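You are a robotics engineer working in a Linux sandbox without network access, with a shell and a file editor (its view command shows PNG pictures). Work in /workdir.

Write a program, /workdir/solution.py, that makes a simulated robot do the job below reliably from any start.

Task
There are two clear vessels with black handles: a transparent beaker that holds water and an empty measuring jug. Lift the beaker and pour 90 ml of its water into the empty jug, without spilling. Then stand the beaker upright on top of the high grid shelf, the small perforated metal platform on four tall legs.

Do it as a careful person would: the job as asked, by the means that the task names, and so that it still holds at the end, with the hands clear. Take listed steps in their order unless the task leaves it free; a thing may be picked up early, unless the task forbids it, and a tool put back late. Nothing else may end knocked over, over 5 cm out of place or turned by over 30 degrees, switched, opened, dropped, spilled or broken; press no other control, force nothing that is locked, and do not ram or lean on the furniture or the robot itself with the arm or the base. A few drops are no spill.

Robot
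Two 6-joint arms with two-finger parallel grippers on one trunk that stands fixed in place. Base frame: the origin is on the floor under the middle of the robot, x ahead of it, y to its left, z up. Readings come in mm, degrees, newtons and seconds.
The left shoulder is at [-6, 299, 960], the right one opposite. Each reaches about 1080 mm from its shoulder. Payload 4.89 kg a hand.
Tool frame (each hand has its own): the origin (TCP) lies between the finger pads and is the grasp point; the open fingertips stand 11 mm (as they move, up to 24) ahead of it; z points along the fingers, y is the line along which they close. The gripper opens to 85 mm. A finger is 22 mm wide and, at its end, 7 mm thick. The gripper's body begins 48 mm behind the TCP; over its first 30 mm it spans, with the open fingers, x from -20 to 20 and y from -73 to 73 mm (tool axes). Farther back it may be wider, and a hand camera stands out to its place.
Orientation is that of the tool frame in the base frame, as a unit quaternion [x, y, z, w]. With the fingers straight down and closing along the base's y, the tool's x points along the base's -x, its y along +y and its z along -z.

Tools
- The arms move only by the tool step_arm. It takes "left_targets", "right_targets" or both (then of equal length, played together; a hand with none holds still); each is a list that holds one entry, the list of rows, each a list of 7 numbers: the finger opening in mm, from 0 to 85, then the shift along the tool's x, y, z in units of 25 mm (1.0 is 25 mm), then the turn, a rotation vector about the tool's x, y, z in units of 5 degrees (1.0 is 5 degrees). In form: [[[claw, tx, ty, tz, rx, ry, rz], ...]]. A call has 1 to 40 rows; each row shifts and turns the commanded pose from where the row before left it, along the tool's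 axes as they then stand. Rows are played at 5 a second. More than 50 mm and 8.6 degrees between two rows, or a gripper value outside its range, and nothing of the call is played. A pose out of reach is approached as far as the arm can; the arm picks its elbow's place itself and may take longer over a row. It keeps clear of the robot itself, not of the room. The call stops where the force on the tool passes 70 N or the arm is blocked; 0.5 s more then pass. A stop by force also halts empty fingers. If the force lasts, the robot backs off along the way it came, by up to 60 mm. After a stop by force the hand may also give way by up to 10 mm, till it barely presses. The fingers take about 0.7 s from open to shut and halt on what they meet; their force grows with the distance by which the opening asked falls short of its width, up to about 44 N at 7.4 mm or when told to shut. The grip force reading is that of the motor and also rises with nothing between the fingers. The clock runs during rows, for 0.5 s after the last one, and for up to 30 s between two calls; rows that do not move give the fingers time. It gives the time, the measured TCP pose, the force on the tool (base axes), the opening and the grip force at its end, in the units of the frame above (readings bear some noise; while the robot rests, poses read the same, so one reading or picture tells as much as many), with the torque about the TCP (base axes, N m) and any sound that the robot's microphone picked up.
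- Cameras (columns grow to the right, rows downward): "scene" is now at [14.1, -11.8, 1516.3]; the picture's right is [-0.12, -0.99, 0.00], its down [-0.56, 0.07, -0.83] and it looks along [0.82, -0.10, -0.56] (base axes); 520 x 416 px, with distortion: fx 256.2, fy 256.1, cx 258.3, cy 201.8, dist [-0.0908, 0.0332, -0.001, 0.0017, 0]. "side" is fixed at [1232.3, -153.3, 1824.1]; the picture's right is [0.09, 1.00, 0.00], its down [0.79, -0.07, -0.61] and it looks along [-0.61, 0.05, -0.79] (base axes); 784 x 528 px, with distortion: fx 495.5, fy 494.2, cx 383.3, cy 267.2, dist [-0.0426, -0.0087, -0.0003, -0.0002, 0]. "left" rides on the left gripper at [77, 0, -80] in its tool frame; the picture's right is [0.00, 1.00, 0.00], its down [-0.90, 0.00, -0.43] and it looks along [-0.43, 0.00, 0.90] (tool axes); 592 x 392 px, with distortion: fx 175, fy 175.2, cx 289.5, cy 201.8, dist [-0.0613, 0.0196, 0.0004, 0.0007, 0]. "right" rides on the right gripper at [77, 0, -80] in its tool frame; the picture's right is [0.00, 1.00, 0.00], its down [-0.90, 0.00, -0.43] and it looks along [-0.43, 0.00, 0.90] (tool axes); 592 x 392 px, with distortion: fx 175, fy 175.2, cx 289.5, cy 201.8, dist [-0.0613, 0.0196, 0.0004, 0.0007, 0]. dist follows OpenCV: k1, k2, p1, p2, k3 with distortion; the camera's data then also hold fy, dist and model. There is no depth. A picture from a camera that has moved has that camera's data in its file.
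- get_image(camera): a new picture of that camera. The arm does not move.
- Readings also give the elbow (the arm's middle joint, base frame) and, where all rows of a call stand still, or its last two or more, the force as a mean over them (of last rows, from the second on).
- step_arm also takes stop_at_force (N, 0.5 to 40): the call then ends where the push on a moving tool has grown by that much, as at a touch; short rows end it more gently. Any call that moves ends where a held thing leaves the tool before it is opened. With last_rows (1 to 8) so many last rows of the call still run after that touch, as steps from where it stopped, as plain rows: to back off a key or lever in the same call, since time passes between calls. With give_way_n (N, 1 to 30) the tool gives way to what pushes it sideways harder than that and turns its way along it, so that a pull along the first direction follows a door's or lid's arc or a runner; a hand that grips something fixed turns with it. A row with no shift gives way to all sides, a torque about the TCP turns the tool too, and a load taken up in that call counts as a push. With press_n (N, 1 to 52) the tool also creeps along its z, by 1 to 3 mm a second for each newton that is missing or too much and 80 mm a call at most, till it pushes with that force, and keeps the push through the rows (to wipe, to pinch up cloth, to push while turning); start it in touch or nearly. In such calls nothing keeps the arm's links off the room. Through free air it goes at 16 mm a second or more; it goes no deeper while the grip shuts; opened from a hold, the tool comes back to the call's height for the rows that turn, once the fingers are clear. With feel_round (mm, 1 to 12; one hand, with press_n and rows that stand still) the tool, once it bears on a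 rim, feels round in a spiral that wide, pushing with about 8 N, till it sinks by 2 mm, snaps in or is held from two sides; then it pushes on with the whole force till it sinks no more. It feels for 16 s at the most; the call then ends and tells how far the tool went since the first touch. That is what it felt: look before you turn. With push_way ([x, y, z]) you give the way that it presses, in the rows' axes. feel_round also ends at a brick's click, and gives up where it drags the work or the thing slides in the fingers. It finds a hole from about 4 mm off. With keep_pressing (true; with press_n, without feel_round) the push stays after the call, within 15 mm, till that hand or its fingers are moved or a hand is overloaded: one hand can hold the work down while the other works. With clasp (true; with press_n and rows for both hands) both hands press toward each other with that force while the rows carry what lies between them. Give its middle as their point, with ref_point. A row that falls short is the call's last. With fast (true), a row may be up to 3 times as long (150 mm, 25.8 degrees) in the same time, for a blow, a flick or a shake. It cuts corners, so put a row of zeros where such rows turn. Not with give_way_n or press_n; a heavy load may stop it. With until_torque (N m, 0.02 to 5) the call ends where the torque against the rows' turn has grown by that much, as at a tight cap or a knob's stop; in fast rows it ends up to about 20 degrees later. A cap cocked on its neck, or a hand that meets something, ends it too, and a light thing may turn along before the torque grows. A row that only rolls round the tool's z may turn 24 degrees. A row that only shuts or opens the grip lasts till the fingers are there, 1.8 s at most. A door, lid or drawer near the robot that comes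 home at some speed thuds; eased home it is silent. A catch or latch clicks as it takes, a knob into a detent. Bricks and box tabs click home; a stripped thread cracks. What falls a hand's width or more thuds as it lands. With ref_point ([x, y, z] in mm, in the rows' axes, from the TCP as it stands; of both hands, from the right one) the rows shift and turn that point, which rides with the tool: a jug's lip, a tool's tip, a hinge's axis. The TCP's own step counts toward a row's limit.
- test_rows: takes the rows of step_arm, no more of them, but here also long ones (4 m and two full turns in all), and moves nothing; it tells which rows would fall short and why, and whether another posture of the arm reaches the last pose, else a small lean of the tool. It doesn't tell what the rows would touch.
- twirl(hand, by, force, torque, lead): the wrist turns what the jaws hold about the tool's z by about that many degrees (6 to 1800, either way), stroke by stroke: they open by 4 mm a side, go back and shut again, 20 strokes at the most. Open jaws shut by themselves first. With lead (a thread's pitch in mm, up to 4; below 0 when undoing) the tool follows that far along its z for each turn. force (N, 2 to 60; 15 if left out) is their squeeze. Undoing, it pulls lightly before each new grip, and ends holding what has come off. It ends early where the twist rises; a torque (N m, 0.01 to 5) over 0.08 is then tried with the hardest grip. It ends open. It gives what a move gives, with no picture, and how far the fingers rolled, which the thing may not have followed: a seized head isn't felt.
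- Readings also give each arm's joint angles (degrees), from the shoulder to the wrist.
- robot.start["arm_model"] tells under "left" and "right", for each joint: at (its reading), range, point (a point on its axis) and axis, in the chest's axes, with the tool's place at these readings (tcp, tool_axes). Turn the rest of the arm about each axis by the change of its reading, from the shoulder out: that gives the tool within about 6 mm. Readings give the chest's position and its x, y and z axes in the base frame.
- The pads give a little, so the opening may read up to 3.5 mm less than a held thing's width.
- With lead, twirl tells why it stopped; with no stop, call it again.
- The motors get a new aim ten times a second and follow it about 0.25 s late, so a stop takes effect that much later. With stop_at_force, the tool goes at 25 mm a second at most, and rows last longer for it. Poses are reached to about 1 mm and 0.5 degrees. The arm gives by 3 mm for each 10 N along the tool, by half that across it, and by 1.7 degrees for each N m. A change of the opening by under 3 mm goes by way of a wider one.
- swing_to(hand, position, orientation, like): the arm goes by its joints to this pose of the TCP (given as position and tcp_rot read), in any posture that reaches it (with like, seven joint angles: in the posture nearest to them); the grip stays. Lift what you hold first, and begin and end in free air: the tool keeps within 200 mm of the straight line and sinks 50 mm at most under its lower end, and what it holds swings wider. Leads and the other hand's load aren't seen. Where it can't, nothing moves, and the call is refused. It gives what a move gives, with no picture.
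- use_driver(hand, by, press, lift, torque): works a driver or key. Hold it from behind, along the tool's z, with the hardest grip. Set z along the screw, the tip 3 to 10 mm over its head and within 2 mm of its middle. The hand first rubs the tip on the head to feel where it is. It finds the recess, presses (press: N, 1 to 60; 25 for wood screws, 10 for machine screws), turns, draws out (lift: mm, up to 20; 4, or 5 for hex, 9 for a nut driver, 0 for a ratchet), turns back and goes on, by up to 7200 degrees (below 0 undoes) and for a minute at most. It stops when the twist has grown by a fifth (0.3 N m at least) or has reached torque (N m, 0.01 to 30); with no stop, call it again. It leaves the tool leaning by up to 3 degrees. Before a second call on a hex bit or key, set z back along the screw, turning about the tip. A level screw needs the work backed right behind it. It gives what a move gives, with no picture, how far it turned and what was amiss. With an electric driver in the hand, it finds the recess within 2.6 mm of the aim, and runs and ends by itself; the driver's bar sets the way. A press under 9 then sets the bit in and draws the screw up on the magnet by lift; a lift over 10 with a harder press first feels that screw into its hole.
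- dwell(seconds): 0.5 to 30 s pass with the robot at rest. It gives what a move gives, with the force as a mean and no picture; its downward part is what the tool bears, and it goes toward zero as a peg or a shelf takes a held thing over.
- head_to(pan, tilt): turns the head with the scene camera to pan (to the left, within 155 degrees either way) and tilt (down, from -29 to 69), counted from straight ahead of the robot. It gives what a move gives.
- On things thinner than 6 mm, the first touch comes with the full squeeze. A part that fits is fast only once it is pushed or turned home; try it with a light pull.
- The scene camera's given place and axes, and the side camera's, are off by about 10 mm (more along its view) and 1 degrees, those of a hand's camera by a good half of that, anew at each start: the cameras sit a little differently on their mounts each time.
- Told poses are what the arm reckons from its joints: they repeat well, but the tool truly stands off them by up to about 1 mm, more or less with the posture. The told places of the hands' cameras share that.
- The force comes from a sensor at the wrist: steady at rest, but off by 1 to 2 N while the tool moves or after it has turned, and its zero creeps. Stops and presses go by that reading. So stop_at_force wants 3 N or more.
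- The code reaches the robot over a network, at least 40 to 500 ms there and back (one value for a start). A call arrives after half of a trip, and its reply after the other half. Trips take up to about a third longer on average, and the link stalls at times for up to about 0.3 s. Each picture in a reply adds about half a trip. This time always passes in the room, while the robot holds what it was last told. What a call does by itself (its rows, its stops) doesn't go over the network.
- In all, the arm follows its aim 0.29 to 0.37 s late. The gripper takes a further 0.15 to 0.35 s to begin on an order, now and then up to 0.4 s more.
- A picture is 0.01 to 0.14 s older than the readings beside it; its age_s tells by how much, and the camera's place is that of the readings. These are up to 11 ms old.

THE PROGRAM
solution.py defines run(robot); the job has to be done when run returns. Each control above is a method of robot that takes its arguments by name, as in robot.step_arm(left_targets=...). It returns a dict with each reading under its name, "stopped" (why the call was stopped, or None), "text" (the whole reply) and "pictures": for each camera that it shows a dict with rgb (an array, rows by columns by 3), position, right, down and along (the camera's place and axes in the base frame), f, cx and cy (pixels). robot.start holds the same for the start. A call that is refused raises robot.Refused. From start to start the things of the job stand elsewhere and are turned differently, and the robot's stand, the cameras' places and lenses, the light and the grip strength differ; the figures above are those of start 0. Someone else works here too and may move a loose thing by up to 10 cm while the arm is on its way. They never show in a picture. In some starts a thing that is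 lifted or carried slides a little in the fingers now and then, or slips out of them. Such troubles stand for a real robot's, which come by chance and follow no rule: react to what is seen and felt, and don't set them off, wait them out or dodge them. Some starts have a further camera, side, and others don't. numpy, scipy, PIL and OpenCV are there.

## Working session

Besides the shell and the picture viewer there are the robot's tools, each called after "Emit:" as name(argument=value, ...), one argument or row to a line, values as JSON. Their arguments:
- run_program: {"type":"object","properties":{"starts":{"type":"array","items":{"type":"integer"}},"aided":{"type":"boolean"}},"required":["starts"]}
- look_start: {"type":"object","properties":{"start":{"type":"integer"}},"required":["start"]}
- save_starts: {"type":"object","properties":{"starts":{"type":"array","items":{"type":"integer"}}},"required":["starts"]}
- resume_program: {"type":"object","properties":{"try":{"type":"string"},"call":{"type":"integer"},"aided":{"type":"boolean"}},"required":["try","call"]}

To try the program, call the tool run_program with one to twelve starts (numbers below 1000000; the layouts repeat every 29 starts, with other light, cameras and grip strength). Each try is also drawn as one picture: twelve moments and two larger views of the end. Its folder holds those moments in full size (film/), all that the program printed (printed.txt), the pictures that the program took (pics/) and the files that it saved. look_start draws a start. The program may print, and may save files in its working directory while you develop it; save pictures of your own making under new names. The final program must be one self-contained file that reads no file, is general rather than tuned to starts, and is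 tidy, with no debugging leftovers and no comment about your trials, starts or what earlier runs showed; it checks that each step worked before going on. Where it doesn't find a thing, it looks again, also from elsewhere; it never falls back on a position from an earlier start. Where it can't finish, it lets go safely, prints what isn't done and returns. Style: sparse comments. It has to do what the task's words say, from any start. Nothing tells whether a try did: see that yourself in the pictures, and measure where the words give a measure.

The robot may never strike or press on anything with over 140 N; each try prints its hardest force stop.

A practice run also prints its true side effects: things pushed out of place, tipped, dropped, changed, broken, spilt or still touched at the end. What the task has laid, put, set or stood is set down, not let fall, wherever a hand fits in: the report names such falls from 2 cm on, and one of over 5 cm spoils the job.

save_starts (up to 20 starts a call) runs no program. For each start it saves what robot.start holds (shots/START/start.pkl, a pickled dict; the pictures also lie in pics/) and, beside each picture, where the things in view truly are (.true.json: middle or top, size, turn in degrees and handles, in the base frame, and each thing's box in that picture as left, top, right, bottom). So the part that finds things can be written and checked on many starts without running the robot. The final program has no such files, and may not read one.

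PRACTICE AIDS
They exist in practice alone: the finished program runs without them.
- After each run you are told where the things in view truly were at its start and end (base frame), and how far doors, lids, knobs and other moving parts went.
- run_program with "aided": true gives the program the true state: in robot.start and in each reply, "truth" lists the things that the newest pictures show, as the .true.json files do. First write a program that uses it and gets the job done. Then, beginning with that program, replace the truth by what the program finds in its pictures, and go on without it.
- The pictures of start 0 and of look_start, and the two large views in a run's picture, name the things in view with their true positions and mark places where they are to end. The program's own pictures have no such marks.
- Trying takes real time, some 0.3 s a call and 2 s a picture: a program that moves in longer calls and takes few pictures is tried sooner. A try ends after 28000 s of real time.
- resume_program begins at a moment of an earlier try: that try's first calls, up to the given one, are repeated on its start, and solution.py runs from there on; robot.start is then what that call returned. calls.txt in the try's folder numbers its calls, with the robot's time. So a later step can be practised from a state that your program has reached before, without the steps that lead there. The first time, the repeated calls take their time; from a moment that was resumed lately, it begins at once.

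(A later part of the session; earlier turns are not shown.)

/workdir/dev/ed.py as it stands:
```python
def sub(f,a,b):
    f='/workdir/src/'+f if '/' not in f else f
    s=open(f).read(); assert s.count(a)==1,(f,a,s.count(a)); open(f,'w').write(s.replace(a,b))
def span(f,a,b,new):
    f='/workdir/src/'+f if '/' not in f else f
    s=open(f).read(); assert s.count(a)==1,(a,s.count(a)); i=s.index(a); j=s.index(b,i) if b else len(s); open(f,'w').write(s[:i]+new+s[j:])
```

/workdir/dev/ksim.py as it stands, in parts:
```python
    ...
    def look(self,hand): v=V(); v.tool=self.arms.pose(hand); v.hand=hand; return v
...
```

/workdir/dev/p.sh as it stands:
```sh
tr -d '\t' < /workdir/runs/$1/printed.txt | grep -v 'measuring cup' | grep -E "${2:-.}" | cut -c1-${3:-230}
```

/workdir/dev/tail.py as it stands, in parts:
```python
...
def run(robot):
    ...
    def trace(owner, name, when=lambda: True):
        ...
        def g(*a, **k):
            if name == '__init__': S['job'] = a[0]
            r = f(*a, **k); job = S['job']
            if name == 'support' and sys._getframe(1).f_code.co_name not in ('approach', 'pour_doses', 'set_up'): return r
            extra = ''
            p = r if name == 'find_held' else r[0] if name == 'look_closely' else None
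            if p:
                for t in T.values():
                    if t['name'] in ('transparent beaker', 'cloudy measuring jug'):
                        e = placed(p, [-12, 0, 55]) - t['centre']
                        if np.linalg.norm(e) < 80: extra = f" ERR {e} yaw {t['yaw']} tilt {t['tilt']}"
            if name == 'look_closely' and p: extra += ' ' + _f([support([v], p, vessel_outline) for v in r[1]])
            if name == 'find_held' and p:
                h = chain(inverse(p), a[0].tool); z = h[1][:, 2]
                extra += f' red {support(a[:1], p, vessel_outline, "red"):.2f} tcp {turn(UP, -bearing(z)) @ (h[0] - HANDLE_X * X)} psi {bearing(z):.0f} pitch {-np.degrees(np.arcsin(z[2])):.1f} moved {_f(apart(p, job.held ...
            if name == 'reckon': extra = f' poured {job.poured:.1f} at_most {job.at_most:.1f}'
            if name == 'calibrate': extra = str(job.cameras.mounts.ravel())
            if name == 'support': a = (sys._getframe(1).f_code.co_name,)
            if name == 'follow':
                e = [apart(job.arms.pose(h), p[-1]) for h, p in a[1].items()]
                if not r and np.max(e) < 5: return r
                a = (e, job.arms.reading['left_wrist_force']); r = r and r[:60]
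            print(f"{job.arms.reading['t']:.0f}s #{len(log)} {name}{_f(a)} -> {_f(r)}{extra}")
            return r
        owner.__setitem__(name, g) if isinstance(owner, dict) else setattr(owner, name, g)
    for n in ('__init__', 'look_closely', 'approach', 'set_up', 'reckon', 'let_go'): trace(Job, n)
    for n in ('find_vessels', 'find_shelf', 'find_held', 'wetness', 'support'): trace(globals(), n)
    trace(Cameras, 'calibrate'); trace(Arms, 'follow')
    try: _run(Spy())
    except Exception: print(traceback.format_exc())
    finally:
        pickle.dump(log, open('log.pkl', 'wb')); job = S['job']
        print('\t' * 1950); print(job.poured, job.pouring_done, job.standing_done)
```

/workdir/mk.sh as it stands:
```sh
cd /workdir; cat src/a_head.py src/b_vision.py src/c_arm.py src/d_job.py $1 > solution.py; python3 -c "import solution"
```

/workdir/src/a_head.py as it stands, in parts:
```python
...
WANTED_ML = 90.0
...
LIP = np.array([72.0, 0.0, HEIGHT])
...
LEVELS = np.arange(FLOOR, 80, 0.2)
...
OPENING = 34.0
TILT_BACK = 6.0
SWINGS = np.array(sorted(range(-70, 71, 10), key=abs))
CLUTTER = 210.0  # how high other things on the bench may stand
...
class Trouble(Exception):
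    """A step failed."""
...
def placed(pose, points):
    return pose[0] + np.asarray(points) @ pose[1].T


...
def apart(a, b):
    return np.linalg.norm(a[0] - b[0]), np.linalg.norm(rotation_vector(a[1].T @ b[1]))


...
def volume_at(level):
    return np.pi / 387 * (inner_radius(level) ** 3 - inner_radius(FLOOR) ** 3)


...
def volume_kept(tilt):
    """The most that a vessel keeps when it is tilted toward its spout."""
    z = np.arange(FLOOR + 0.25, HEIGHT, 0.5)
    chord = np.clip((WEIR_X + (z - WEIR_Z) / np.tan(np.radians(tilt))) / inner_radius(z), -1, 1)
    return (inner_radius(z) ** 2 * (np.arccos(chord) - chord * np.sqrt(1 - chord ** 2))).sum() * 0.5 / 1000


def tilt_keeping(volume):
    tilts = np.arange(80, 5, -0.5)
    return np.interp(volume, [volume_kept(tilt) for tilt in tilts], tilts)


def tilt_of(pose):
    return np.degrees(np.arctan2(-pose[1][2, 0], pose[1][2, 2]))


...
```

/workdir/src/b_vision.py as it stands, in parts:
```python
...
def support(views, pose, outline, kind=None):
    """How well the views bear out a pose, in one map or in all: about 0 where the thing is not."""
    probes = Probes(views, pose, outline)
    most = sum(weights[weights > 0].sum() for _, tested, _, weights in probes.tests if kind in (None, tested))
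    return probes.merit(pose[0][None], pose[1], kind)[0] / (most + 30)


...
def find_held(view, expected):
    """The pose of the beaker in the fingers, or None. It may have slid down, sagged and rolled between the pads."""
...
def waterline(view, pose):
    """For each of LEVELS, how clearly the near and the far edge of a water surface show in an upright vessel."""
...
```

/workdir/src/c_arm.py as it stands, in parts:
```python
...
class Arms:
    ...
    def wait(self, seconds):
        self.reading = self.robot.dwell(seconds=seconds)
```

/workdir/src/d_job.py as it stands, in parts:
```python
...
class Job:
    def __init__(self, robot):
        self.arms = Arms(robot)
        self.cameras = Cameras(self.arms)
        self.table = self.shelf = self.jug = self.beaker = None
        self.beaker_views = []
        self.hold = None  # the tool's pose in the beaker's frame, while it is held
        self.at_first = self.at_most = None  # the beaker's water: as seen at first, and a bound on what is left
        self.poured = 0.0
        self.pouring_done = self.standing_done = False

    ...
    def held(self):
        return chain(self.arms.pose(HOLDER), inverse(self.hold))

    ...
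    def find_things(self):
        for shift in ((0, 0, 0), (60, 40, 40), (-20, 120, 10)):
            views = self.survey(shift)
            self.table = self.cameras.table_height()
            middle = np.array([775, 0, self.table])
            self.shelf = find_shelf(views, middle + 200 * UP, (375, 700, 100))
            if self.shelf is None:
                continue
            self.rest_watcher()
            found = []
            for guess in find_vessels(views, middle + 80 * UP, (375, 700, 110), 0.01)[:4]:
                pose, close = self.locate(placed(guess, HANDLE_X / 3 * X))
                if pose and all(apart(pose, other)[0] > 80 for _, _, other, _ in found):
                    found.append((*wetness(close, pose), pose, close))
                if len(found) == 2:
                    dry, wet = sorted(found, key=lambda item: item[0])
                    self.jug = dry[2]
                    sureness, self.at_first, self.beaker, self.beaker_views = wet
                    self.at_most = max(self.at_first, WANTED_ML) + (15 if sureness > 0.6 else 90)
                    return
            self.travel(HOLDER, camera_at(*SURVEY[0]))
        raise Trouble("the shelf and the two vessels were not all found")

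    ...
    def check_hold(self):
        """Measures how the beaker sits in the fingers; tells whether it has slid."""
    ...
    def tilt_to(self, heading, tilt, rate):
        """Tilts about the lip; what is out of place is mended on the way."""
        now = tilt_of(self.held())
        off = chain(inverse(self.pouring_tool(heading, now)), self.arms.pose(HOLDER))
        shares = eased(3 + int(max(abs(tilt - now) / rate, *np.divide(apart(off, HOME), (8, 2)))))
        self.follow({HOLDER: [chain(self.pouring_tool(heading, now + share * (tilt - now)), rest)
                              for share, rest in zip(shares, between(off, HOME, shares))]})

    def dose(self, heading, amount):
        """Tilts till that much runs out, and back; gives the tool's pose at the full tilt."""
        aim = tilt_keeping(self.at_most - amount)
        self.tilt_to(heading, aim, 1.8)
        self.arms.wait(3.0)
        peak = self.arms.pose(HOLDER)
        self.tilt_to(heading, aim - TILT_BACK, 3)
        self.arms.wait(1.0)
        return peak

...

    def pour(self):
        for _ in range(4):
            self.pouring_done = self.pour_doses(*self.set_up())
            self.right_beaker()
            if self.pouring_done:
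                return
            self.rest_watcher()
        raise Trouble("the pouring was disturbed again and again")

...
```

Emit:
run_program(
  starts=[3,13,2,24,8,16],
  aided=true,
)

```text
start 3: the program ran to its end; ended at 233 s after 115 calls; force stops 0; side effects: none; picture: runs/010_start3/film.png
truly, at the start (base frame, mm): transparent beaker middle [943.0, -131.0, 946.0], turned -113.0 degrees; cloudy measuring jug middle [762.0, 274.0, 915.0], turned 180.0 degrees; high grid shelf top [631.0, -352.0, 1041.0], turned 0.0 degrees
truly, at the end (base frame, mm): transparent beaker middle [637.0, -341.0, 1096.0], turned -126.0 degrees; cloudy measuring jug middle [762.0, 274.0, 915.0], turned 180.0 degrees; high grid shelf top [631.0, -352.0, 1041.0], turned 0.0 degrees
truly, parts that move: wax paper box lid turns from 0 (shut) to 130 (open) degrees: 18.6 at the start, 18.6 to 18.6 on the way, 18.6 at the end; upright clamp handle slides from 0 (shut) to -43 (open) mm: 0 at the start, 0 to 0 on the way, 0 at the end; upright clamp screw turns from 0 (shut) to 3700 (open) degrees: 7.3 at the start, 7.3 to 7.3 on the way, 7.3 at the end; upright clamp pad slides from -58 (shut) to 42 (open) mm: 0.1 at the start, 0.1 to 0.1 on the way, 0.1 at the end
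ld[] -> <[ 629.1 -351.1 1041.6] yaw -127.1 lean 0.4> ERR [-0.6 -1.2  0.5] yaw -126.0 tilt 0 red 0.24 tcp [-4.9 -0.3 69.1] psi 63 pitch 35.8 moved [0.52, 0.28] w 17.6
224s #51 let_go[] -> None
232s #55 find_vessels[4v, [ 629.1 -351.5 1106.2], [200, 200, 90], 0.10] -> [<[ 629.1 -350.3 1041.5] yaw -126.7 lean 0.0>]
232s #55 look_closely[, left, [ 629.1 -351.5 1041.2], -63.59] -> [<[ 629.1 -350.3 1041.4] yaw -126.7 lean 0.0>, 4v] ERR [-0.7  0.4  0.4] yaw -126.0 tilt 0 [0.14, 0.13, 0.17, 0.23]
The jug holds about 88 ml.
																																																																																																																																																																																																																																																																																																																																																																																																																																																																																																																																																																																																																																																																																																																																																																																																																																																																																																																																																																																																																																																																																																																																																																																																																																																																																																																																																																																																																																																																																																																																																																																																																																																																																																																																																																																																																																																																																																																																																							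																																																																							
88.18753826030547 True True

start 13: the program ran to its end; ended at 241 s after 112 calls; force stops 0; side effects: none; picture: runs/010_start13/film.png
truly, at the start (base frame, mm): transparent beaker middle [943.0, -131.0, 946.0], turned -113.0 degrees; cloudy measuring jug middle [791.0, 231.0, 915.0], turned -103.0 degrees; high grid shelf top [631.0, -352.0, 1041.0], turned 0.0 degrees
truly, at the end (base frame, mm): transparent beaker middle [638.0, -340.0, 1096.0], turned -125.0 degrees; cloudy measuring jug middle [791.0, 231.0, 915.0], turned -103.0 degrees; high grid shelf top [631.0, -352.0, 1041.0], turned 0.0 degrees
truly, parts that move: wax paper box lid turns from 0 (shut) to 130 (open) degrees: 18.6 at the start, 18.6 to 18.6 on the way, 18.6 at the end; upright clamp handle slides from 0 (shut) to -43 (open) mm: 0 at the start, 0 to 0 on the way, 0 at the end; upright clamp screw turns from 0 (shut) to 3700 (open) degrees: 7.3 at the start, 7.3 to 7.3 on the way, 7.3 at the end; upright clamp pad slides from -58 (shut) to 42 (open) mm: 0.1 at the start, 0.1 to 0.1 on the way, 0.1 at the end
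ld[] -> <[ 630.  -350.1 1041.2] yaw -126.2 lean 0.2> ERR [-0.9 -0.6  0.2] yaw -125.0 tilt 0 red 0.30 tcp [-6.5  0.  69.1] psi 63 pitch 36.2 moved [0.98, 0.78] w 17.7
231s #49 let_go[] -> None
241s #53 find_vessels[4v, [ 629.6 -351.  1106.3], [200, 200, 90], 0.10] -> [<[ 630.  -350.1 1041.2] yaw -125.9 lean 0.0>]
241s #53 look_closely[, left, [ 629.6 -351.  1041.3], -63.55] -> [<[ 630.1 -350.1 1041.2] yaw -126.0 lean 0.0>, 4v] ERR [-0.9 -0.3  0.2] yaw -125.0 tilt 0 [0.19, 0.18, 0.22, 0.23]
The jug holds about 88 ml.
																																																																																																																																																																																																																																																																																																																																																																																																																																																																																																																																																																																																																																																																																																																																																																																																																																																																																																																																																																																																																																																																																																																																																																																																																																																																																																																																																																																																																																																																																																																																																																																																																																																																																																																																																																																																																																																																																																																																																							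																																																																							
88.18753826030547 True True

start 2: the program ran to its end; ended at 267 s after 116 calls; force stops 0; side effects: none; picture: runs/010_start2/film.png
truly, at the start (base frame, mm): transparent beaker middle [943.0, -81.0, 946.0], turned -113.0 degrees; cloudy measuring jug middle [631.0, 281.0, 915.0], turned 67.0 degrees; high grid shelf top [631.0, -302.0, 1041.0], turned 0.0 degrees
truly, at the end (base frame, mm): transparent beaker middle [634.0, -287.0, 1096.0], turned -100.0 degrees; cloudy measuring jug middle [631.0, 281.0, 915.0], turned 67.0 degrees; high grid shelf top [631.0, -302.0, 1041.0], turned 0.0 degrees
truly, parts that move: wax paper box lid turns from 0 (shut) to 130 (open) degrees: 18.6 at the start, 18.6 to 18.6 on the way, 18.6 at the end; upright clamp handle slides from 0 (shut) to -43 (open) mm: 0 at the start, 0 to 0 on the way, 0 at the end; upright clamp screw turns from 0 (shut) to 3700 (open) degrees: 7.3 at the start, 7.3 to 7.3 on the way, 7.3 at the end; upright clamp pad slides from -58 (shut) to 42 (open) mm: 0.1 at the start, 0.1 to 0.1 on the way, 0.1 at the end
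eld[] -> <[ 631.  -301.5 1041.7] yaw -101.4 lean 0.5> ERR [-1.  -2.4  0.7] yaw -100.0 tilt 0 red 0.24 tcp [-9.   1.9 77. ] psi 61 pitch 2.1 moved [0.16, 0.14] w 17.6
256s #51 let_go[] -> None
267s #55 find_vessels[4v, [ 631.  -301.5 1106.6], [200, 200, 90], 0.10] -> [<[ 629.8 -299.8 1040.4] yaw -101.0 lean 0.0>]
267s #55 look_closely[, left, [ 631.  -301.5 1041.6], -61.64] -> [<[ 629.8 -299.8 1040.4] yaw -101.0 lean 0.0>, 4v] ERR [-1.9 -1.  -0.6] yaw -100.0 tilt 0 [0.18, 0.14, 0.21, 0.21]
The jug holds about 92 ml.
																																																																																																																																																																																																																																																																																																																																																																																																																																																																																																																																																																																																																																																																																																																																																																																																																																																																																																																																																																																																																																																																																																																																																																																																																																																																																																																																																																																																																																																																																																																																																																																																																																																																																																																																																																																																																																																																																																																																																							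																																																																							
91.62530165242214 True True

start 24: the program ran to its end; ended at 236 s after 112 calls; force stops 0; side effects: none; picture: runs/010_start24/film.png
truly, at the start (base frame, mm): transparent beaker middle [943.0, -81.0, 946.0], turned -113.0 degrees; cloudy measuring jug middle [791.0, 281.0, 915.0], turned -100.0 degrees; high grid shelf top [631.0, -302.0, 1041.0], turned 0.0 degrees
truly, at the end (base frame, mm): transparent beaker middle [636.0, -290.0, 1096.0], turned -125.0 degrees; cloudy measuring jug middle [791.0, 281.0, 915.0], turned -100.0 degrees; high grid shelf top [631.0, -302.0, 1041.0], turned 0.0 degrees
truly, parts that move: wax paper box lid turns from 0 (shut) to 130 (open) degrees: 18.6 at the start, 18.6 to 18.6 on the way, 18.6 at the end; upright clamp handle slides from 0 (shut) to -43 (open) mm: 0 at the start, 0 to 0 on the way, 0 at the end; upright clamp screw turns from 0 (shut) to 3700 (open) degrees: 7.3 at the start, 7.3 to 7.3 on the way, 7.3 at the end; upright clamp pad slides from -58 (shut) to 42 (open) mm: 0.1 at the start, 0.1 to 0.1 on the way, 0.1 at the end
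ld[] -> <[ 628.9 -300.2 1041.2] yaw -125.6 lean 0.1> ERR [-0.1 -0.6  0.3] yaw -125.0 tilt 0 red 0.32 tcp [-4.2  0.4 67.6] psi 63 pitch 42.0 moved [0.63, 0.56] w 17.5
226s #49 let_go[] -> None
236s #53 find_vessels[4v, [ 628.8 -300.8 1106.6], [200, 200, 90], 0.10] -> [<[ 629.1 -300.5 1040.7] yaw -125.1 lean 0.0>]
236s #53 look_closely[, left, [ 628.8 -300.8 1041.6], -61.71] -> [<[ 629.  -300.4 1040.9] yaw -125.1 lean 0.0>, 4v] ERR [-0.1 -0.6 -0.1] yaw -125.0 tilt 0 [0.20, 0.15, 0.27, 0.30]
The jug holds about 90 ml.
																																																																																																																																																																																																																																																																																																																																																																																																																																																																																																																																																																																																																																																																																																																																																																																																																																																																																																																																																																																																																																																																																																																																																																																																																																																																																																																																																																																																																																																																																																																																																																																																																																																																																																																																																																																																																																																																																																																																																							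																																																																							
90.47799580585608 True True

start 8: the program ran to its end; ended at 296 s after 115 calls; force stops 0; side effects: none; picture: runs/010_start8/film.png
truly, at the start (base frame, mm): transparent beaker middle [943.0, -131.0, 946.0], turned -113.0 degrees; cloudy measuring jug middle [734.0, 244.0, 915.0], turned -76.0 degrees; high grid shelf top [631.0, -352.0, 1041.0], turned 0.0 degrees
truly, at the end (base frame, mm): transparent beaker middle [639.0, -341.0, 1096.0], turned -127.0 degrees; cloudy measuring jug middle [734.0, 244.0, 915.0], turned -76.0 degrees; high grid shelf top [631.0, -352.0, 1041.0], turned 0.0 degrees
truly, parts that move: wax paper box lid turns from 0 (shut) to 130 (open) degrees: 18.6 at the start, 18.6 to 18.6 on the way, 18.6 at the end; upright clamp handle slides from 0 (shut) to -43 (open) mm: 0 at the start, 0 to 0 on the way, 0 at the end; upright clamp screw turns from 0 (shut) to 3700 (open) degrees: 7.3 at the start, 7.3 to 7.3 on the way, 7.3 at the end; upright clamp pad slides from -58 (shut) to 42 (open) mm: 0.1 at the start, 0.1 to 0.1 on the way, 0.1 at the end
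ld[] -> <[ 630.4 -353.  1039.9] yaw -128.8 lean 0.6> ERR [-1.1 -2.1 -1.2] yaw -127.0 tilt 0 red 0.30 tcp [-7.   0.  87.9] psi 64 pitch 29.5 moved [0.67, 0.21] w 17.7
283s #51 let_go[] -> None
295s #55 find_vessels[4v, [ 630.4 -352.3 1104.9], [200, 200, 90], 0.10] -> [<[ 630.6 -351.9 1039.3] yaw -127.7 lean 0.0>]
295s #55 look_closely[, left, [ 630.4 -352.3 1039.9], -63.54] -> [<[ 630.6 -351.9 1039.4] yaw -127.9 lean 0.0>, 4v] ERR [-1.  -1.4 -1.6] yaw -127.0 tilt 0 [0.21, 0.20, 0.26, 0.24]
The jug holds about 87 ml.
																																																																																																																																																																																																																																																																																																																																																																																																																																																																																																																																																																																																																																																																																																																																																																																																																																																																																																																																																																																																																																																																																																																																																																																																																																																																																																																																																																																																																																																																																																																																																																																																																																																																																																																																																																																																																																																																																																																																																							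																																																																							
87.04438488838527 True True

start 16: the program ran to its end; ended at 291 s after 127 calls; force stops 0; side effects: none; picture: runs/010_start16/film.png
truly, at the start (base frame, mm): transparent beaker middle [943.0, -81.0, 946.0], turned -113.0 degrees; cloudy measuring jug middle [666.0, 284.0, 915.0], turned -90.0 degrees; high grid shelf top [631.0, -302.0, 1041.0], turned 0.0 degrees; measuring cup middle [691.0, 83.0, 877.0], turned 103.0 degrees
truly, at the end (base frame, mm): transparent beaker middle [636.0, -290.0, 1096.0], turned -123.0 degrees; cloudy measuring jug middle [666.0, 284.0, 915.0], turned -90.0 degrees; high grid shelf top [631.0, -302.0, 1041.0], turned 0.0 degrees
truly, parts that move: wax paper box lid turns from 0 (shut) to 130 (open) degrees: 18.6 at the start, 18.6 to 18.6 on the way, 18.6 at the end; upright clamp handle slides from 0 (shut) to -43 (open) mm: 0 at the start, 0 to 0 on the way, 0 at the end; upright clamp screw turns from 0 (shut) to 3700 (open) degrees: 7.3 at the start, 7.3 to 7.3 on the way, 7.3 at the end; upright clamp pad slides from -58 (shut) to 42 (open) mm: 0.1 at the start, 0.1 to 0.1 on the way, 0.1 at the end
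 0.5> ERR [-1.2 -0.6  0.3] yaw -123.0 tilt 1 red 0.27 tcp [-12.8   0.2  71. ] psi 63 pitch 15.8 moved [0.26, 0.12] w 17.6
280s #56 let_go[] -> None
291s #60 find_vessels[4v, [ 629.  -300.9 1106.6], [200, 200, 90], 0.10] -> [<[ 628.3 -299.7 1041.4] yaw -124.0 lean 0.0>, <[ 932.8 -103.7 1066.1] yaw 24.1 lean 0.0>]
291s #60 look_closely[, left, [ 629.  -300.9 1041.6], -61.72] -> [<[ 628.2 -299.8 1041.4] yaw -124.1 lean 0.0>, 4v] ERR [-1.1  0.2  0.4] yaw -123.0 tilt 0 [0.20, 0.15, 0.20, 0.23]
The jug holds about 90 ml.
																																																																																																																																																																																																																																																																																																																																																																																																																																																																																																																																																																																																																																																																																																																																																																																																																																																																																																																																																																																																																																																																																																																																																																																																																																																																																																																																																																																																																																																																																																																																																																																																																																																																																																																																																																																																																																																																																																																																																							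																																																																							
90.47799580585608 True True
```

```bash
cd /workdir; cat > dev/h.sh <<'E'
for r in "$@"; do echo == $r; sh /workdir/dev/p.sh $r 'find_held|reckon|MOVED|set_up|Stop|follow|slip|Not' 300 | sed -E 's/find_held.*lean ([0-9.]+)>.*(tilt [0-9]+)/lean \1 \2/' | grep -vE 'moved \[[01]\.|None, False'; done
E
sh dev/h.sh 010_start2 010_start8 010_start16 010_start3 010_start13
```

```text
== 010_start2
96s #25 lean 30.7 tilt 31 red 0.29 tcp [-9.5  1.7 74.9] psi 56 pitch 11.2 moved [41.88, 31.51] w 17.6
116s #27 lean 3.7 tilt 4 red 0.24 tcp [-10.1   0.5  75.5] psi 57 pitch 7.4 moved [6.04, 3.85] w 17.6
138s #32 support[set_up] -> 0.25
138s #32 set_up[] -> [-35.86, 0.25]
163s #38 reckon[, peak 0.71 44.6ml, 114.04, False] -> None poured 44.6 at_most 114.0
177s #39 lean 58.0 tilt 58 red 0.26 tcp [-9.2  1.2 77.5] psi 60 pitch 5.5 moved [8.76, 3.56] w 17.6
177s #40 reckon[, peak 0.80 80.2ml, 80.10, True] -> None poured 80.2 at_most 78.4
196s #44 reckon[, peak 0.81 91.6ml, 67.60, False] -> None poured 91.6 at_most 67.6
232s #49 lean 3.4 tilt 4 red 0.27 tcp [-9.2  1.8 77.2] psi 61 pitch 2.1 moved [6.70, 3.54] w 17.6
246s #50 follow[[[13.42, 0.52]], [-0.40, 0.30, 0.60]] -> stopped in row 20 (left hand): the force on the tool changed
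== 010_start8
102s #24 lean 3.7 tilt 4 red 0.30 tcp [-3.4  0.4 85.9] psi 66 pitch 38.4 moved [21.52, 4.32] w 17.7
152s #32 support[set_up] -> 0.18
152s #32 set_up[] -> [-90.90, 0.18]
182s #37 lean 55.1 tilt 55 red 0.29 tcp [-6.6  0.1 87. ] psi 65 pitch 34.4 moved [5.24, 3.99] w 17.7
182s #38 reckon[, peak 0.70 65.6ml, 108.52, True] -> None poured 64.5 at_most 100.1
204s #42 reckon[, peak 0.71 70.1ml, 84.84, False] -> None poured 71.2 at_most 84.8
218s #44 reckon[, peak 0.67 87.0ml, 66.36, False] -> None poured 87.0 at_most 66.4
257s #49 lean 5.0 tilt 5 red 0.33 tcp [-6.4 -0.  87.6] psi 64 pitch 29.4 moved [7.47, 5.15] w 17.7
272s #50 follow[[[7.48, 0.46]], [0.30, 0.00, 0.50]] -> stopped in row 27 (left hand): the force on the tool changed
== 010_start16
103s #26 lean 2.2 tilt 2 red 0.30 tcp [-5.1  0.3 69. ] psi 63 pitch 39.7 moved [2.29, 2.17] w 17.6
114s #27 lean 2.1 tilt 2 red 0.25 tcp [-5.7  0.3 68.9] psi 63 pitch 37.6 moved [2.24, 2.11] w 17.6
137s #32 support[set_up] -> 0.12
137s #32 set_up[] -> [-85.59, 0.12]
162s #37 lean 54.6 tilt 54 red 0.25 tcp [-7.2  0.4 69.1] psi 63 pitch 34.9 moved [3.68, 2.87] w 17.6
162s #38 reckon[, peak 0.69 60.0ml, 108.72, True] -> None poured 58.9 at_most 104.4
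180s #41 lean 58.4 tilt 58 red 0.26 tcp [-10.1   0.5  70.3] psi 64 pitch 30.3 moved [5.99, 4.55] w 17.6
180s #42 reckon[, peak 0.70 72.3ml, 85.80, True] -> None poured 73.4 at_most 89.9
200s #46 reckon[, peak 0.70 81.3ml, 73.43, False] -> None poured 81.3 at_most 73.4
213s #48 reckon[, peak 0.68 91.6ml, 64.92, False] -> None poured 90.5 at_most 64.9
249s #53 lean 14.6 tilt 14 red 0.31 tcp [-12.8   0.1  70.9] psi 62 pitch 15.8 moved [18.46, 14.64] w 17.6
269s #55 follow[[[9.72, 0.51]], [-0.20, -0.10, 1.10]] -> stopped in row 24 (left hand): the force on the tool changed
== 010_start3
119s #32 support[set_up] -> 0.28
119s #32 set_up[] -> [-85.31, 0.28]
124s #33 lean 21.4 tilt 21 red 0.18 tcp [-3.8  0.2 67.6] psi 63 pitch 39.4 moved [3.18, 2.72] w 17.6
124s #34 reckon[, peak 0.20 476.7ml, None, True] -> None poured 0.0 at_most 163.3
145s #40 reckon[, peak 0.64 44.6ml, 110.59, False] -> None poured 44.6 at_most 110.6
157s #42 reckon[, peak 0.66 77.9ml, 76.66, False] -> None poured 77.9 at_most 76.7
169s #44 reckon[, peak 0.70 88.2ml, 65.96, False] -> None poured 88.2 at_most 66.0
202s #49 lean 2.7 tilt 3 red 0.26 tcp [-5.  -0.1 69.5] psi 63 pitch 35.7 moved [3.82, 2.71] w 17.6
214s #50 follow[[[10.62, 0.42]], [-0.20, -0.40, 0.50]] -> stopped in row 23 (left hand): the force on the tool changed
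== 010_start13
125s #32 support[set_up] -> 0.14
125s #32 set_up[] -> [-87.16, 0.14]
150s #38 reckon[, peak 0.74 46.8ml, 108.22, False] -> None poured 45.7 at_most 108.2
162s #40 reckon[, peak 0.79 80.2ml, 74.44, False] -> None poured 80.2 at_most 74.4
174s #42 reckon[, peak 0.79 87.0ml, 63.99, False] -> None poured 88.2 at_most 64.0
208s #47 lean 4.6 tilt 5 red 0.32 tcp [-6.4  0.3 70.1] psi 63 pitch 36.8 moved [6.36, 5.02] w 17.7
222s #48 follow[[[5.22, 0.57]], [0.40, 0.70, 0.00]] -> stopped in row 30 (left hand): the force on the tool changed
```

View /workdir/runs/010_start2/film.png

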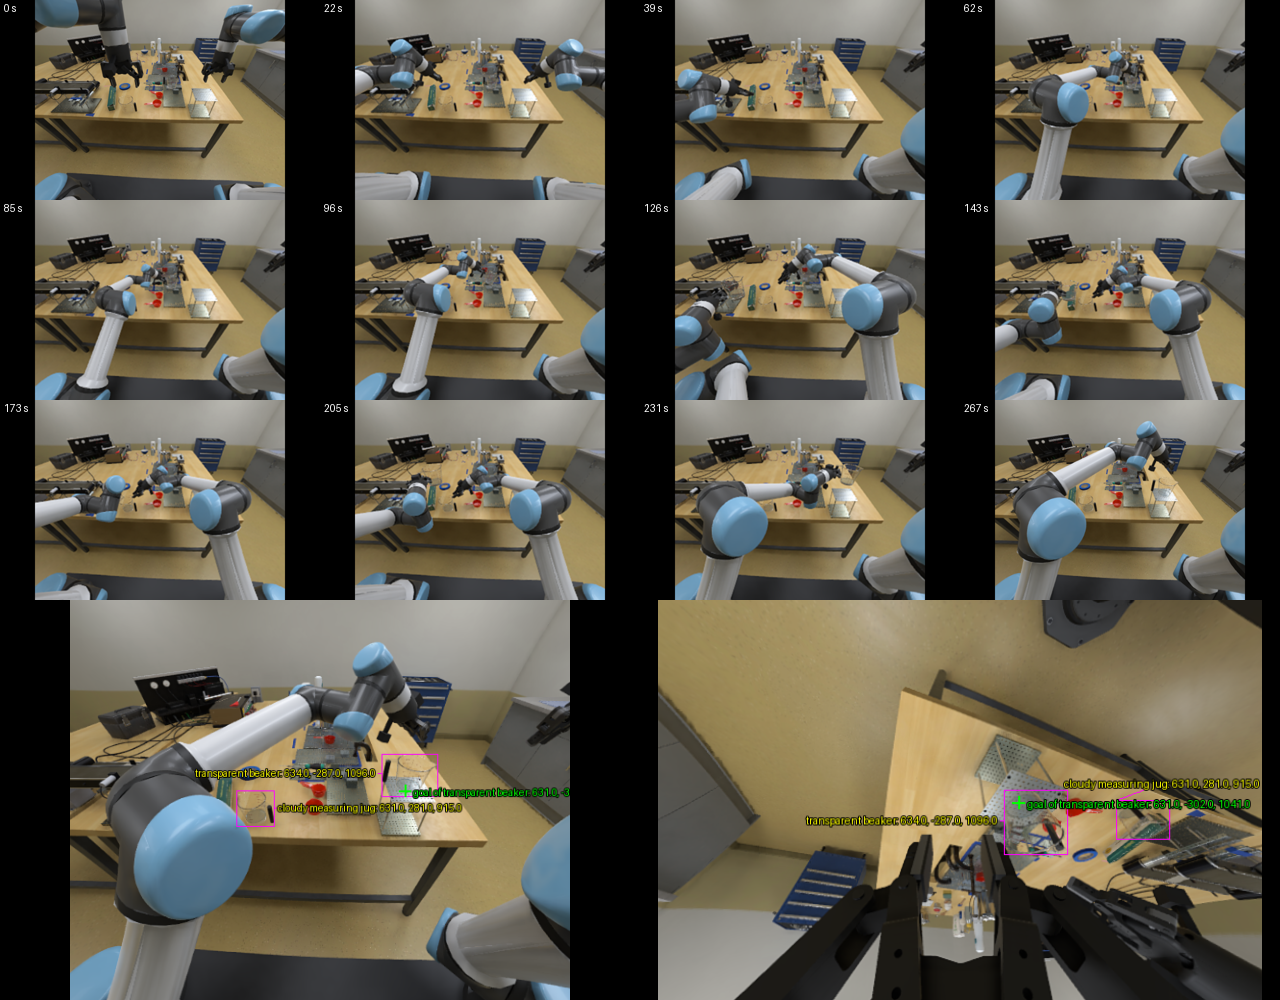

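```bash
cd /workdir/dev && grep -h wetness ../runs/0{08,09,10}*/printed.txt | sed 's/.*-> //' | sort | tr '\n' ' '; python3 - <<'E'
from ed import *
F='d_job.py'
sub('a_head.py','TILT_BACK = 6.0\n','')
span(F,'    def dose(self','    def pour(self','''    def read_jug(self, clearness):
        """Updates the volume from the waterline, helped by the tilt; False if the jug has been moved."""
        self.poured = max(self.poured, self.at_first - volume_kept(tilt_of(self.held())))
        view = self.cameras.look(WATCHER)
        if support([view], self.jug, vessel_outline) < 0.6 * clearness:
            return False
        belief = waterline(view, self.jug) - 0.003 * np.abs(volume_at(LEVELS) - self.poured)
        if belief.max() > 0.3:
            self.poured = volume_at(LEVELS[belief.argmax()])
        return True

    def pour_doses(self, heading, clearness):
        """Tilts step by step. False if the jug was moved, or the beaker sagged badly, before the jug had its fill."""
        planned = self.hold
        self.tilt_to(heading, min(20, tilt_keeping(self.at_most) - 6), 3)
        for _ in range(30):
            self.check_hold()
            in_place = self.read_jug(clearness)
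            tilt, missing = tilt_of(self.held()), WANTED_ML - self.poured
            left = min(self.at_most - self.poured, volume_kept(tilt))
            ended = in_place and (missing < 3.5 or left < 3)
            if ended or not in_place or apart(planned, self.hold)[1] > 15:
                self.tilt_to(heading, tilt - 8, 3)
                return ended and self.read_jug(clearness)
            if tilt < tilt_keeping(left) - 10:
                self.tilt_to(heading, min(tilt + 30, tilt_keeping(left) - 5), 3)
            else:
                self.tilt_to(heading, tilt_keeping(left - min(55, missing if missing < 22 else missing - 15)), 1.2)
                self.arms.wait(3.0)
        raise Trouble("the pouring did not come to an end")

''')
sub(F,'''                    sureness, self.at_first, self.beaker, self.beaker_views = wet
                    self.at_most = max(self.at_first, WANTED_ML) + (15 if sureness > 0.6 else 90)
''','''                    sureness, seen, self.beaker, self.beaker_views = wet
                    self.at_first, self.at_most = (seen, seen + 15) if sureness > 0.5 else (0, max(seen, 300))
''')
sub(F,"the beaker's water: as seen at first, and a bound on what is left","the beaker's water before pouring: as seen, and an upper bound")
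T='/workdir/dev/tail.py'
sub(T,"if name == 'reckon': extra = f' poured {job.poured:.1f} at_most {job.at_most:.1f}'","if name == 'read_jug': extra = f' poured {job.poured:.1f} model {job.at_first - volume_kept(tilt_of(job.held())):.1f} lip {placed(job.held(), LIP)[2] - 970:.0f}'")
sub(T,"'set_up', 'reckon', 'let_go'","'set_up', 'read_jug', 'let_go'")
sub(T,"('approach', 'pour_doses', 'set_up')","('approach', 'read_jug', 'set_up')")
sub(T,"if name == 'support' and sys","if name in ('support', 'waterline') and sys")
sub(T,"if name == 'support': a","if name in ('support', 'waterline'): a")
sub(T,"'wetness', 'support')","'wetness', 'support', 'waterline')")
sub(T,"print('\\t' * 1950)","print(' ' * 2450)")
E
sed -i 's/reckon/read_jug|waterline/; s/None, False/poured 0.0|peak 0.[0-3]/' h.sh; python3 ksim.py 'range(3)' 2 1; cd ..; sh mk.sh dev/tail.py
```

```text
[0.07, 204.49] [0.07, 25.21] [0.08, 260.92] [0.09, 52.29] [0.09, 53.39] [0.09, 55.59] [0.10, 120.76] [0.10, 139.87] [0.11, 103.17] [0.11, 18.84] [0.11, 204.49] [0.11, 207.06] [0.11, 256.89] [0.11, 259.58] [0.11, 260.92] [0.11, 260.92] [0.12, 42.44] [0.13, 259.58] [0.22, 424.11] [0.22, 425.63] [0.67, 149.56] [0.73, 149.56] [0.73, 151.99] [0.75, 148.34] [0.75, 149.56] [0.75, 149.56] [0.75, 151.99] [0.76, 148.34] [0.76, 148.34] [0.76, 148.34] [0.76, 149.56] [0.77, 150.77] [0.78, 149.56] [0.79, 148.34] [0.79, 148.34] [0.79, 149.56] [0.79, 149.56] [0.80, 151.99] [0.82, 148.34] [0.82, 149.56] 0 [770. 208.] 263s arms 72(right_b) conv 63(right_b) elbow 11(lift) fold 39(right_b) jug 26(tilt_to) lip -106 rate -14(look_fr) shelf 18(lower) |  90 ml. 
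1 [727. 277.] 267s arms 71(right_b) conv 80(right_b) elbow 30(survey) fold 33(right_b) jug 26(tilt_to) lip -106 rate -14(look_fr) shelf 18(lower) |  90 ml. 
2 [617. 352.] 267s arms 63(tilt_to) conv 88(tilt_to) elbow 19(look_fr) fold 32(right_b) jug 28(set_up) lip -106 rate -14(look_fr) shelf 18(lower) |  90 ml. 
```

Emit:
run_program(
  starts=[8,16,2,15,4,19],
  aided=true,
)

```text
start 8: the program ran to its end; ended at 285 s after 108 calls; force stops 0; side effects: none; picture: runs/011_start8/film.png
truly, at the start (base frame, mm): transparent beaker middle [943.0, -131.0, 946.0], turned -113.0 degrees; cloudy measuring jug middle [734.0, 244.0, 915.0], turned -76.0 degrees; high grid shelf top [631.0, -352.0, 1041.0], turned 0.0 degrees
truly, at the end (base frame, mm): transparent beaker middle [639.0, -341.0, 1096.0], turned -125.0 degrees; cloudy measuring jug middle [734.0, 244.0, 915.0], turned -76.0 degrees; high grid shelf top [631.0, -352.0, 1041.0], turned 0.0 degrees
truly, parts that move: wax paper box lid turns from 0 (shut) to 130 (open) degrees: 18.6 at the start, 18.6 to 18.6 on the way, 18.6 at the end; upright clamp handle slides from 0 (shut) to -43 (open) mm: 0 at the start, 0 to 0 on the way, 0 at the end; upright clamp screw turns from 0 (shut) to 3700 (open) degrees: 7.3 at the start, 7.3 to 7.3 on the way, 7.3 at the end; upright clamp pad slides from -58 (shut) to 42 (open) mm: 0.1 at the start, 0.1 to 0.1 on the way, 0.1 at the end
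g holds about 89 ml.
                                                                                                                                                                                                                                                                                                                                                                                                                                                                                                                                                                                                                                                                                                                                                                                                                                                                                                                                                                                                                                                                                                                                                                                                                                                                                                                                                                                                                                                                                                                                                                                                                                                                                                                                                                                                                                                                                                                                                                                                                                                                                                                                                                                                                                                                                                                                                                                                                                                                           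                                                                       
89.33207495397298 True True

start 16: the program ran to its end; ended at 267 s after 111 calls; force stops 0; side effects: none; picture: runs/011_start16/film.png
truly, at the start (base frame, mm): transparent beaker middle [943.0, -81.0, 946.0], turned -113.0 degrees; cloudy measuring jug middle [666.0, 284.0, 915.0], turned -90.0 degrees; high grid shelf top [631.0, -302.0, 1041.0], turned 0.0 degrees; measuring cup middle [691.0, 83.0, 877.0], turned 103.0 degrees
truly, at the end (base frame, mm): transparent beaker middle [635.0, -289.0, 1096.0], turned -124.0 degrees; cloudy measuring jug middle [666.0, 284.0, 915.0], turned -90.0 degrees; high grid shelf top [631.0, -302.0, 1041.0], turned 0.0 degrees
truly, parts that move: wax paper box lid turns from 0 (shut) to 130 (open) degrees: 18.6 at the start, 18.6 to 18.6 on the way, 18.6 at the end; upright clamp handle slides from 0 (shut) to -43 (open) mm: 0 at the start, 0 to 0 on the way, 0 at the end; upright clamp screw turns from 0 (shut) to 3700 (open) degrees: 7.3 at the start, 7.3 to 7.3 on the way, 7.3 at the end; upright clamp pad slides from -58 (shut) to 42 (open) mm: 0.1 at the start, 0.1 to 0.1 on the way, 0.1 at the end
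g holds about 93 ml.
                                                                                                                                                                                                                                                                                                                                                                                                                                                                                                                                                                                                                                                                                                                                                                                                                                                                                                                                                                                                                                                                                                                                                                                                                                                                                                                                                                                                                                                                                                                                                                                                                                                                                                                                                                                                                                                                                                                                                                                                                                                                                                                                                                                                                                                                                                                                                                                                                                                                           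                                                                       
92.77399333013979 True True

start 2: the program ran to its end; ended at 252 s after 108 calls; force stops 0; side effects: none; picture: runs/011_start2/film.png
truly, at the start (base frame, mm): transparent beaker middle [943.0, -81.0, 946.0], turned -113.0 degrees; cloudy measuring jug middle [631.0, 281.0, 915.0], turned 67.0 degrees; high grid shelf top [631.0, -302.0, 1041.0], turned 0.0 degrees
truly, at the end (base frame, mm): transparent beaker middle [639.0, -291.0, 1096.0], turned -123.0 degrees; cloudy measuring jug middle [631.0, 281.0, 915.0], turned 67.0 degrees; high grid shelf top [631.0, -302.0, 1041.0], turned 0.0 degrees
truly, parts that move: wax paper box lid turns from 0 (shut) to 130 (open) degrees: 18.6 at the start, 18.6 to 18.6 on the way, 18.6 at the end; upright clamp handle slides from 0 (shut) to -43 (open) mm: 0 at the start, 0 to 0 on the way, 0 at the end; upright clamp screw turns from 0 (shut) to 3700 (open) degrees: 7.3 at the start, 7.3 to 7.3 on the way, 7.3 at the end; upright clamp pad slides from -58 (shut) to 42 (open) mm: 0.1 at the start, 0.1 to 0.1 on the way, 0.1 at the end
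g holds about 90 ml.
                                                                                                                                                                                                                                                                                                                                                                                                                                                                                                                                                                                                                                                                                                                                                                                                                                                                                                                                                                                                                                                                                                                                                                                                                                                                                                                                                                                                                                                                                                                                                                                                                                                                                                                                                                                                                                                                                                                                                                                                                                                                                                                                                                                                                                                                                                                                                                                                                                                                           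                                                                       
90.47799580585608 True True

start 15: the program ran to its end; ended at 256 s after 109 calls; force stops 0; side effects: none; picture: runs/011_start15/film.png
truly, at the start (base frame, mm): transparent beaker middle [943.0, -181.0, 946.0], turned -113.0 degrees; cloudy measuring jug middle [679.0, 159.0, 915.0], turned -3.0 degrees; high grid shelf top [631.0, -402.0, 1041.0], turned 0.0 degrees
truly, at the end (base frame, mm): transparent beaker middle [636.0, -388.0, 1096.0], turned -123.0 degrees; cloudy measuring jug middle [679.0, 159.0, 915.0], turned -3.0 degrees; high grid shelf top [631.0, -402.0, 1041.0], turned 0.0 degrees
truly, parts that move: wax paper box lid turns from 0 (shut) to 130 (open) degrees: 18.6 at the start, 18.6 to 18.6 on the way, 18.6 at the end; upright clamp handle slides from 0 (shut) to -43 (open) mm: 0 at the start, 0 to 0 on the way, 0 at the end; upright clamp screw turns from 0 (shut) to 3700 (open) degrees: 7.3 at the start, 7.3 to 7.3 on the way, 7.3 at the end; upright clamp pad slides from -58 (shut) to 42 (open) mm: 0.1 at the start, 0.1 to 0.1 on the way, 0.1 at the end
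ug holds about 97 ml.
                                                                                                                                                                                                                                                                                                                                                                                                                                                                                                                                                                                                                                                                                                                                                                                                                                                                                                                                                                                                                                                                                                                                                                                                                                                                                                                                                                                                                                                                                                                                                                                                                                                                                                                                                                                                                                                                                                                                                                                                                                                                                                                                                                                                                                                                                                                                                                                                                                                                          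                                                                        
97.3826350818791 True True

start 4: the program ran to its end; ended at 238 s after 108 calls; force stops 0; side effects: none; picture: runs/011_start4/film.png
truly, at the start (base frame, mm): transparent beaker middle [943.0, -81.0, 946.0], turned -113.0 degrees; cloudy measuring jug middle [727.0, 285.0, 915.0], turned -156.0 degrees; high grid shelf top [631.0, -302.0, 1041.0], turned 0.0 degrees
truly, at the end (base frame, mm): transparent beaker middle [637.0, -293.0, 1096.0], turned -124.0 degrees; cloudy measuring jug middle [727.0, 285.0, 915.0], turned -156.0 degrees; high grid shelf top [631.0, -302.0, 1041.0], turned 0.0 degrees
truly, parts that move: wax paper box lid turns from 0 (shut) to 130 (open) degrees: 18.6 at the start, 18.6 to 18.6 on the way, 18.6 at the end; upright clamp handle slides from 0 (shut) to -43 (open) mm: 0 at the start, 0 to 0 on the way, 0 at the end; upright clamp screw turns from 0 (shut) to 3700 (open) degrees: 7.3 at the start, 7.3 to 7.3 on the way, 7.3 at the end; upright clamp pad slides from -58 (shut) to 42 (open) mm: 0.1 at the start, 0.1 to 0.1 on the way, 0.1 at the end
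ug holds about 97 ml.
                                                                                                                                                                                                                                                                                                                                                                                                                                                                                                                                                                                                                                                                                                                                                                                                                                                                                                                                                                                                                                                                                                                                                                                                                                                                                                                                                                                                                                                                                                                                                                                                                                                                                                                                                                                                                                                                                                                                                                                                                                                                                                                                                                                                                                                                                                                                                                                                                                                                          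                                                                        
97.3826350818791 True True

start 19: the program ran to its end; ended at 260 s after 108 calls; force stops 0; side effects: none; picture: runs/011_start19/film.png
truly, at the start (base frame, mm): transparent beaker middle [943.0, -131.0, 946.0], turned -113.0 degrees; cloudy measuring jug middle [759.0, 242.0, 915.0], turned -71.0 degrees; high grid shelf top [631.0, -352.0, 1041.0], turned 0.0 degrees
truly, at the end (base frame, mm): transparent beaker middle [634.0, -337.0, 1096.0], turned -112.0 degrees; cloudy measuring jug middle [759.0, 242.0, 915.0], turned -71.0 degrees; high grid shelf top [631.0, -352.0, 1041.0], turned 0.0 degrees
truly, parts that move: wax paper box lid turns from 0 (shut) to 130 (open) degrees: 18.6 at the start, 18.6 to 18.6 on the way, 18.6 at the end; upright clamp handle slides from 0 (shut) to -43 (open) mm: 0 at the start, 0 to 0 on the way, 0 at the end; upright clamp screw turns from 0 (shut) to 3700 (open) degrees: 7.3 at the start, 7.3 to 7.3 on the way, 7.3 at the end; upright clamp pad slides from -58 (shut) to 42 (open) mm: 0.1 at the start, 0.1 to 0.1 on the way, 0.1 at the end
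g holds about 89 ml.
                                                                                                                                                                                                                                                                                                                                                                                                                                                                                                                                                                                                                                                                                                                                                                                                                                                                                                                                                                                                                                                                                                                                                                                                                                                                                                                                                                                                                                                                                                                                                                                                                                                                                                                                                                                                                                                                                                                                                                                                                                                                                                                                                                                                                                                                                                                                                                                                                                                                           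                                                                       
89.33207495397298 True True
```

```bash
cd /workdir; sh dev/h.sh 011_start8 011_start16 011_start2 011_start15 011_start4 011_start19 | grep -v -E 'waterline|set_up|follow'
```

```text
== 011_start8
163s #34 support[read_jug] -> 0.21
170s #36 support[read_jug] -> 0.21
182s #38 support[read_jug] -> 0.21
182s #38 read_jug[, 0.20] -> True poured 45.7 model 37.6 lip 56
193s #40 support[read_jug] -> 0.20
193s #40 read_jug[, 0.20] -> True poured 79.1 model 67.7 lip 48
202s #42 support[read_jug] -> 0.20
202s #42 read_jug[, 0.20] -> True poured 89.3 model 80.9 lip 44
209s #43 support[read_jug] -> 0.20
209s #43 read_jug[, 0.20] -> True poured 89.3 model 15.0 lip 60
245s #48 lean 4.6 tilt 6 red 0.32 tcp [-5.9 -0.  71. ] psi 64 pitch 37.1 moved [7.49, 5.02] w 17.7
== 011_start16
119s #27 lean 7.4 tilt 7 red 0.28 tcp [-6.   0.3 68.6] psi 62 pitch 34.6 moved [8.74, 7.46] w 17.6
154s #35 support[read_jug] -> 0.12
162s #37 support[read_jug] -> 0.12
172s #39 support[read_jug] -> 0.12
172s #39 read_jug[, 0.12] -> True poured 37.8 model 37.8 lip 53
181s #41 support[read_jug] -> 0.11
181s #41 read_jug[, 0.12] -> True poured 81.3 model 76.3 lip 43
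191s #43 support[read_jug] -> 0.11
191s #43 read_jug[, 0.12] -> True poured 92.8 model 82.4 lip 42
196s #44 support[read_jug] -> 0.11
196s #44 read_jug[, 0.12] -> True poured 92.8 model 22.3 lip 55
== 011_start2
91s #24 lean 3.2 tilt 3 red 0.34 tcp [-5.   0.8 67.9] psi 63 pitch 38.7 moved [3.41, 2.94] w 17.6
144s #34 support[read_jug] -> 0.26
150s #36 support[read_jug] -> 0.26
160s #38 support[read_jug] -> 0.26
160s #38 read_jug[, 0.26] -> True poured 38.1 model 37.5 lip 39
169s #39 lean 64.6 tilt 65 red 0.30 tcp [-6.8  1.1 69.1] psi 64 pitch 34.8 moved [5.46, 4.01] w 17.6
169s #40 support[read_jug] -> 0.26
169s #40 read_jug[, 0.26] -> True poured 90.5 model 85.3 lip 29
175s #41 support[read_jug] -> 0.26
175s #41 read_jug[, 0.26] -> True poured 90.5 model 25.0 lip 39
209s #46 lean 8.9 tilt 9 red 0.34 tcp [-9.1  1.3 69.9] psi 63 pitch 25.8 moved [10.90, 9.03] w 17.6
== 011_start15
106s #26 lean 29.6 tilt 30 red 0.26 tcp [-9.2 -0.1 75.5] psi 58 pitch 12.3 moved [41.66, 29.89] w 17.5
148s #34 support[read_jug] -> 0.33
155s #36 support[read_jug] -> 0.33
165s #38 support[read_jug] -> 0.34
165s #38 read_jug[, 0.33] -> True poured 45.7 model 41.1 lip 39
174s #40 support[read_jug] -> 0.32
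174s #40 read_jug[, 0.33] -> True poured 71.2 model 71.0 lip 35
184s #42 support[read_jug] -> 0.33
184s #42 read_jug[, 0.33] -> True poured 90.5 model 91.2 lip 32
189s #43 support[read_jug] -> 0.34
189s #43 read_jug[, 0.33] -> True poured 97.4 model 28.5 lip 41
== 011_start4
98s #26 lean 2.9 tilt 3 red 0.31 tcp [-5.  -0.2 68.8] psi 63 pitch 39.0 moved [4.34, 3.11] w 17.6
136s #34 support[read_jug] -> 0.19
142s #36 support[read_jug] -> 0.19
152s #38 support[read_jug] -> 0.18
152s #38 read_jug[, 0.18] -> True poured 41.2 model 41.2 lip 35
161s #40 support[read_jug] -> 0.18
161s #40 read_jug[, 0.18] -> True poured 75.7 model 74.8 lip 33
169s #42 support[read_jug] -> 0.18
169s #42 read_jug[, 0.18] -> True poured 90.5 model 89.3 lip 30
174s #43 support[read_jug] -> 0.18
174s #43 read_jug[, 0.18] -> True poured 97.4 model 27.3 lip 37
192s #47 lean 2.3 tilt 3 red 0.29 tcp [-5.4  0.  68.8] psi 64 pitch 37.0 moved [3.01, 2.10] w 17.6
205s #48 lean 3.0 tilt 3 red 0.30 tcp [-6.1 -0.8 69.6] psi 63 pitch 33.6 moved [4.59, 3.34] w 17.6
== 011_start19
97s #25 lean 31.0 tilt 31 red 0.25 tcp [-10.5  -1.2  78.3] psi 54 pitch 10.9 moved [42.61, 32.12] w 17.5
105s #26 lean 2.8 tilt 3 red 0.24 tcp [-10.4  -0.5  77.5] psi 53 pitch 8.3 moved [3.46, 3.15] w 17.5
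117s #27 lean 2.4 tilt 2 red 0.23 tcp [-11.2  -0.5  77. ] psi 52 pitch 5.9 moved [3.13, 2.55] w 17.5
145s #34 support[read_jug] -> 0.22
152s #36 support[read_jug] -> 0.22
162s #38 support[read_jug] -> 0.21
162s #38 read_jug[, 0.22] -> True poured 35.9 model 39.5 lip 56
172s #40 support[read_jug] -> 0.20
172s #40 read_jug[, 0.22] -> True poured 77.9 model 80.2 lip 47
181s #42 support[read_jug] -> 0.20
181s #42 read_jug[, 0.22] -> True poured 89.3 model 91.7 lip 44
186s #43 support[read_jug] -> 0.21
186s #43 read_jug[, 0.22] -> True poured 89.3 model 27.8 lip 59
206s #47 lean 4.5 tilt 5 red 0.26 tcp [-11.   -0.9  77.3] psi 50 pitch 1.5 moved [6.36, 4.84] w 17.5
220s #48 lean 4.7 tilt 5 red 0.26 tcp [-11.6  -1.1  76.7] psi 49 pitch -3.1 moved [6.59, 4.74] w 17.5
237s #50 lean 1.3 tilt 2 red 0.22 tcp [-11.2  -1.8  78.5] psi 48 pitch -4.8 moved [3.56, 1.99] w 17.5
```

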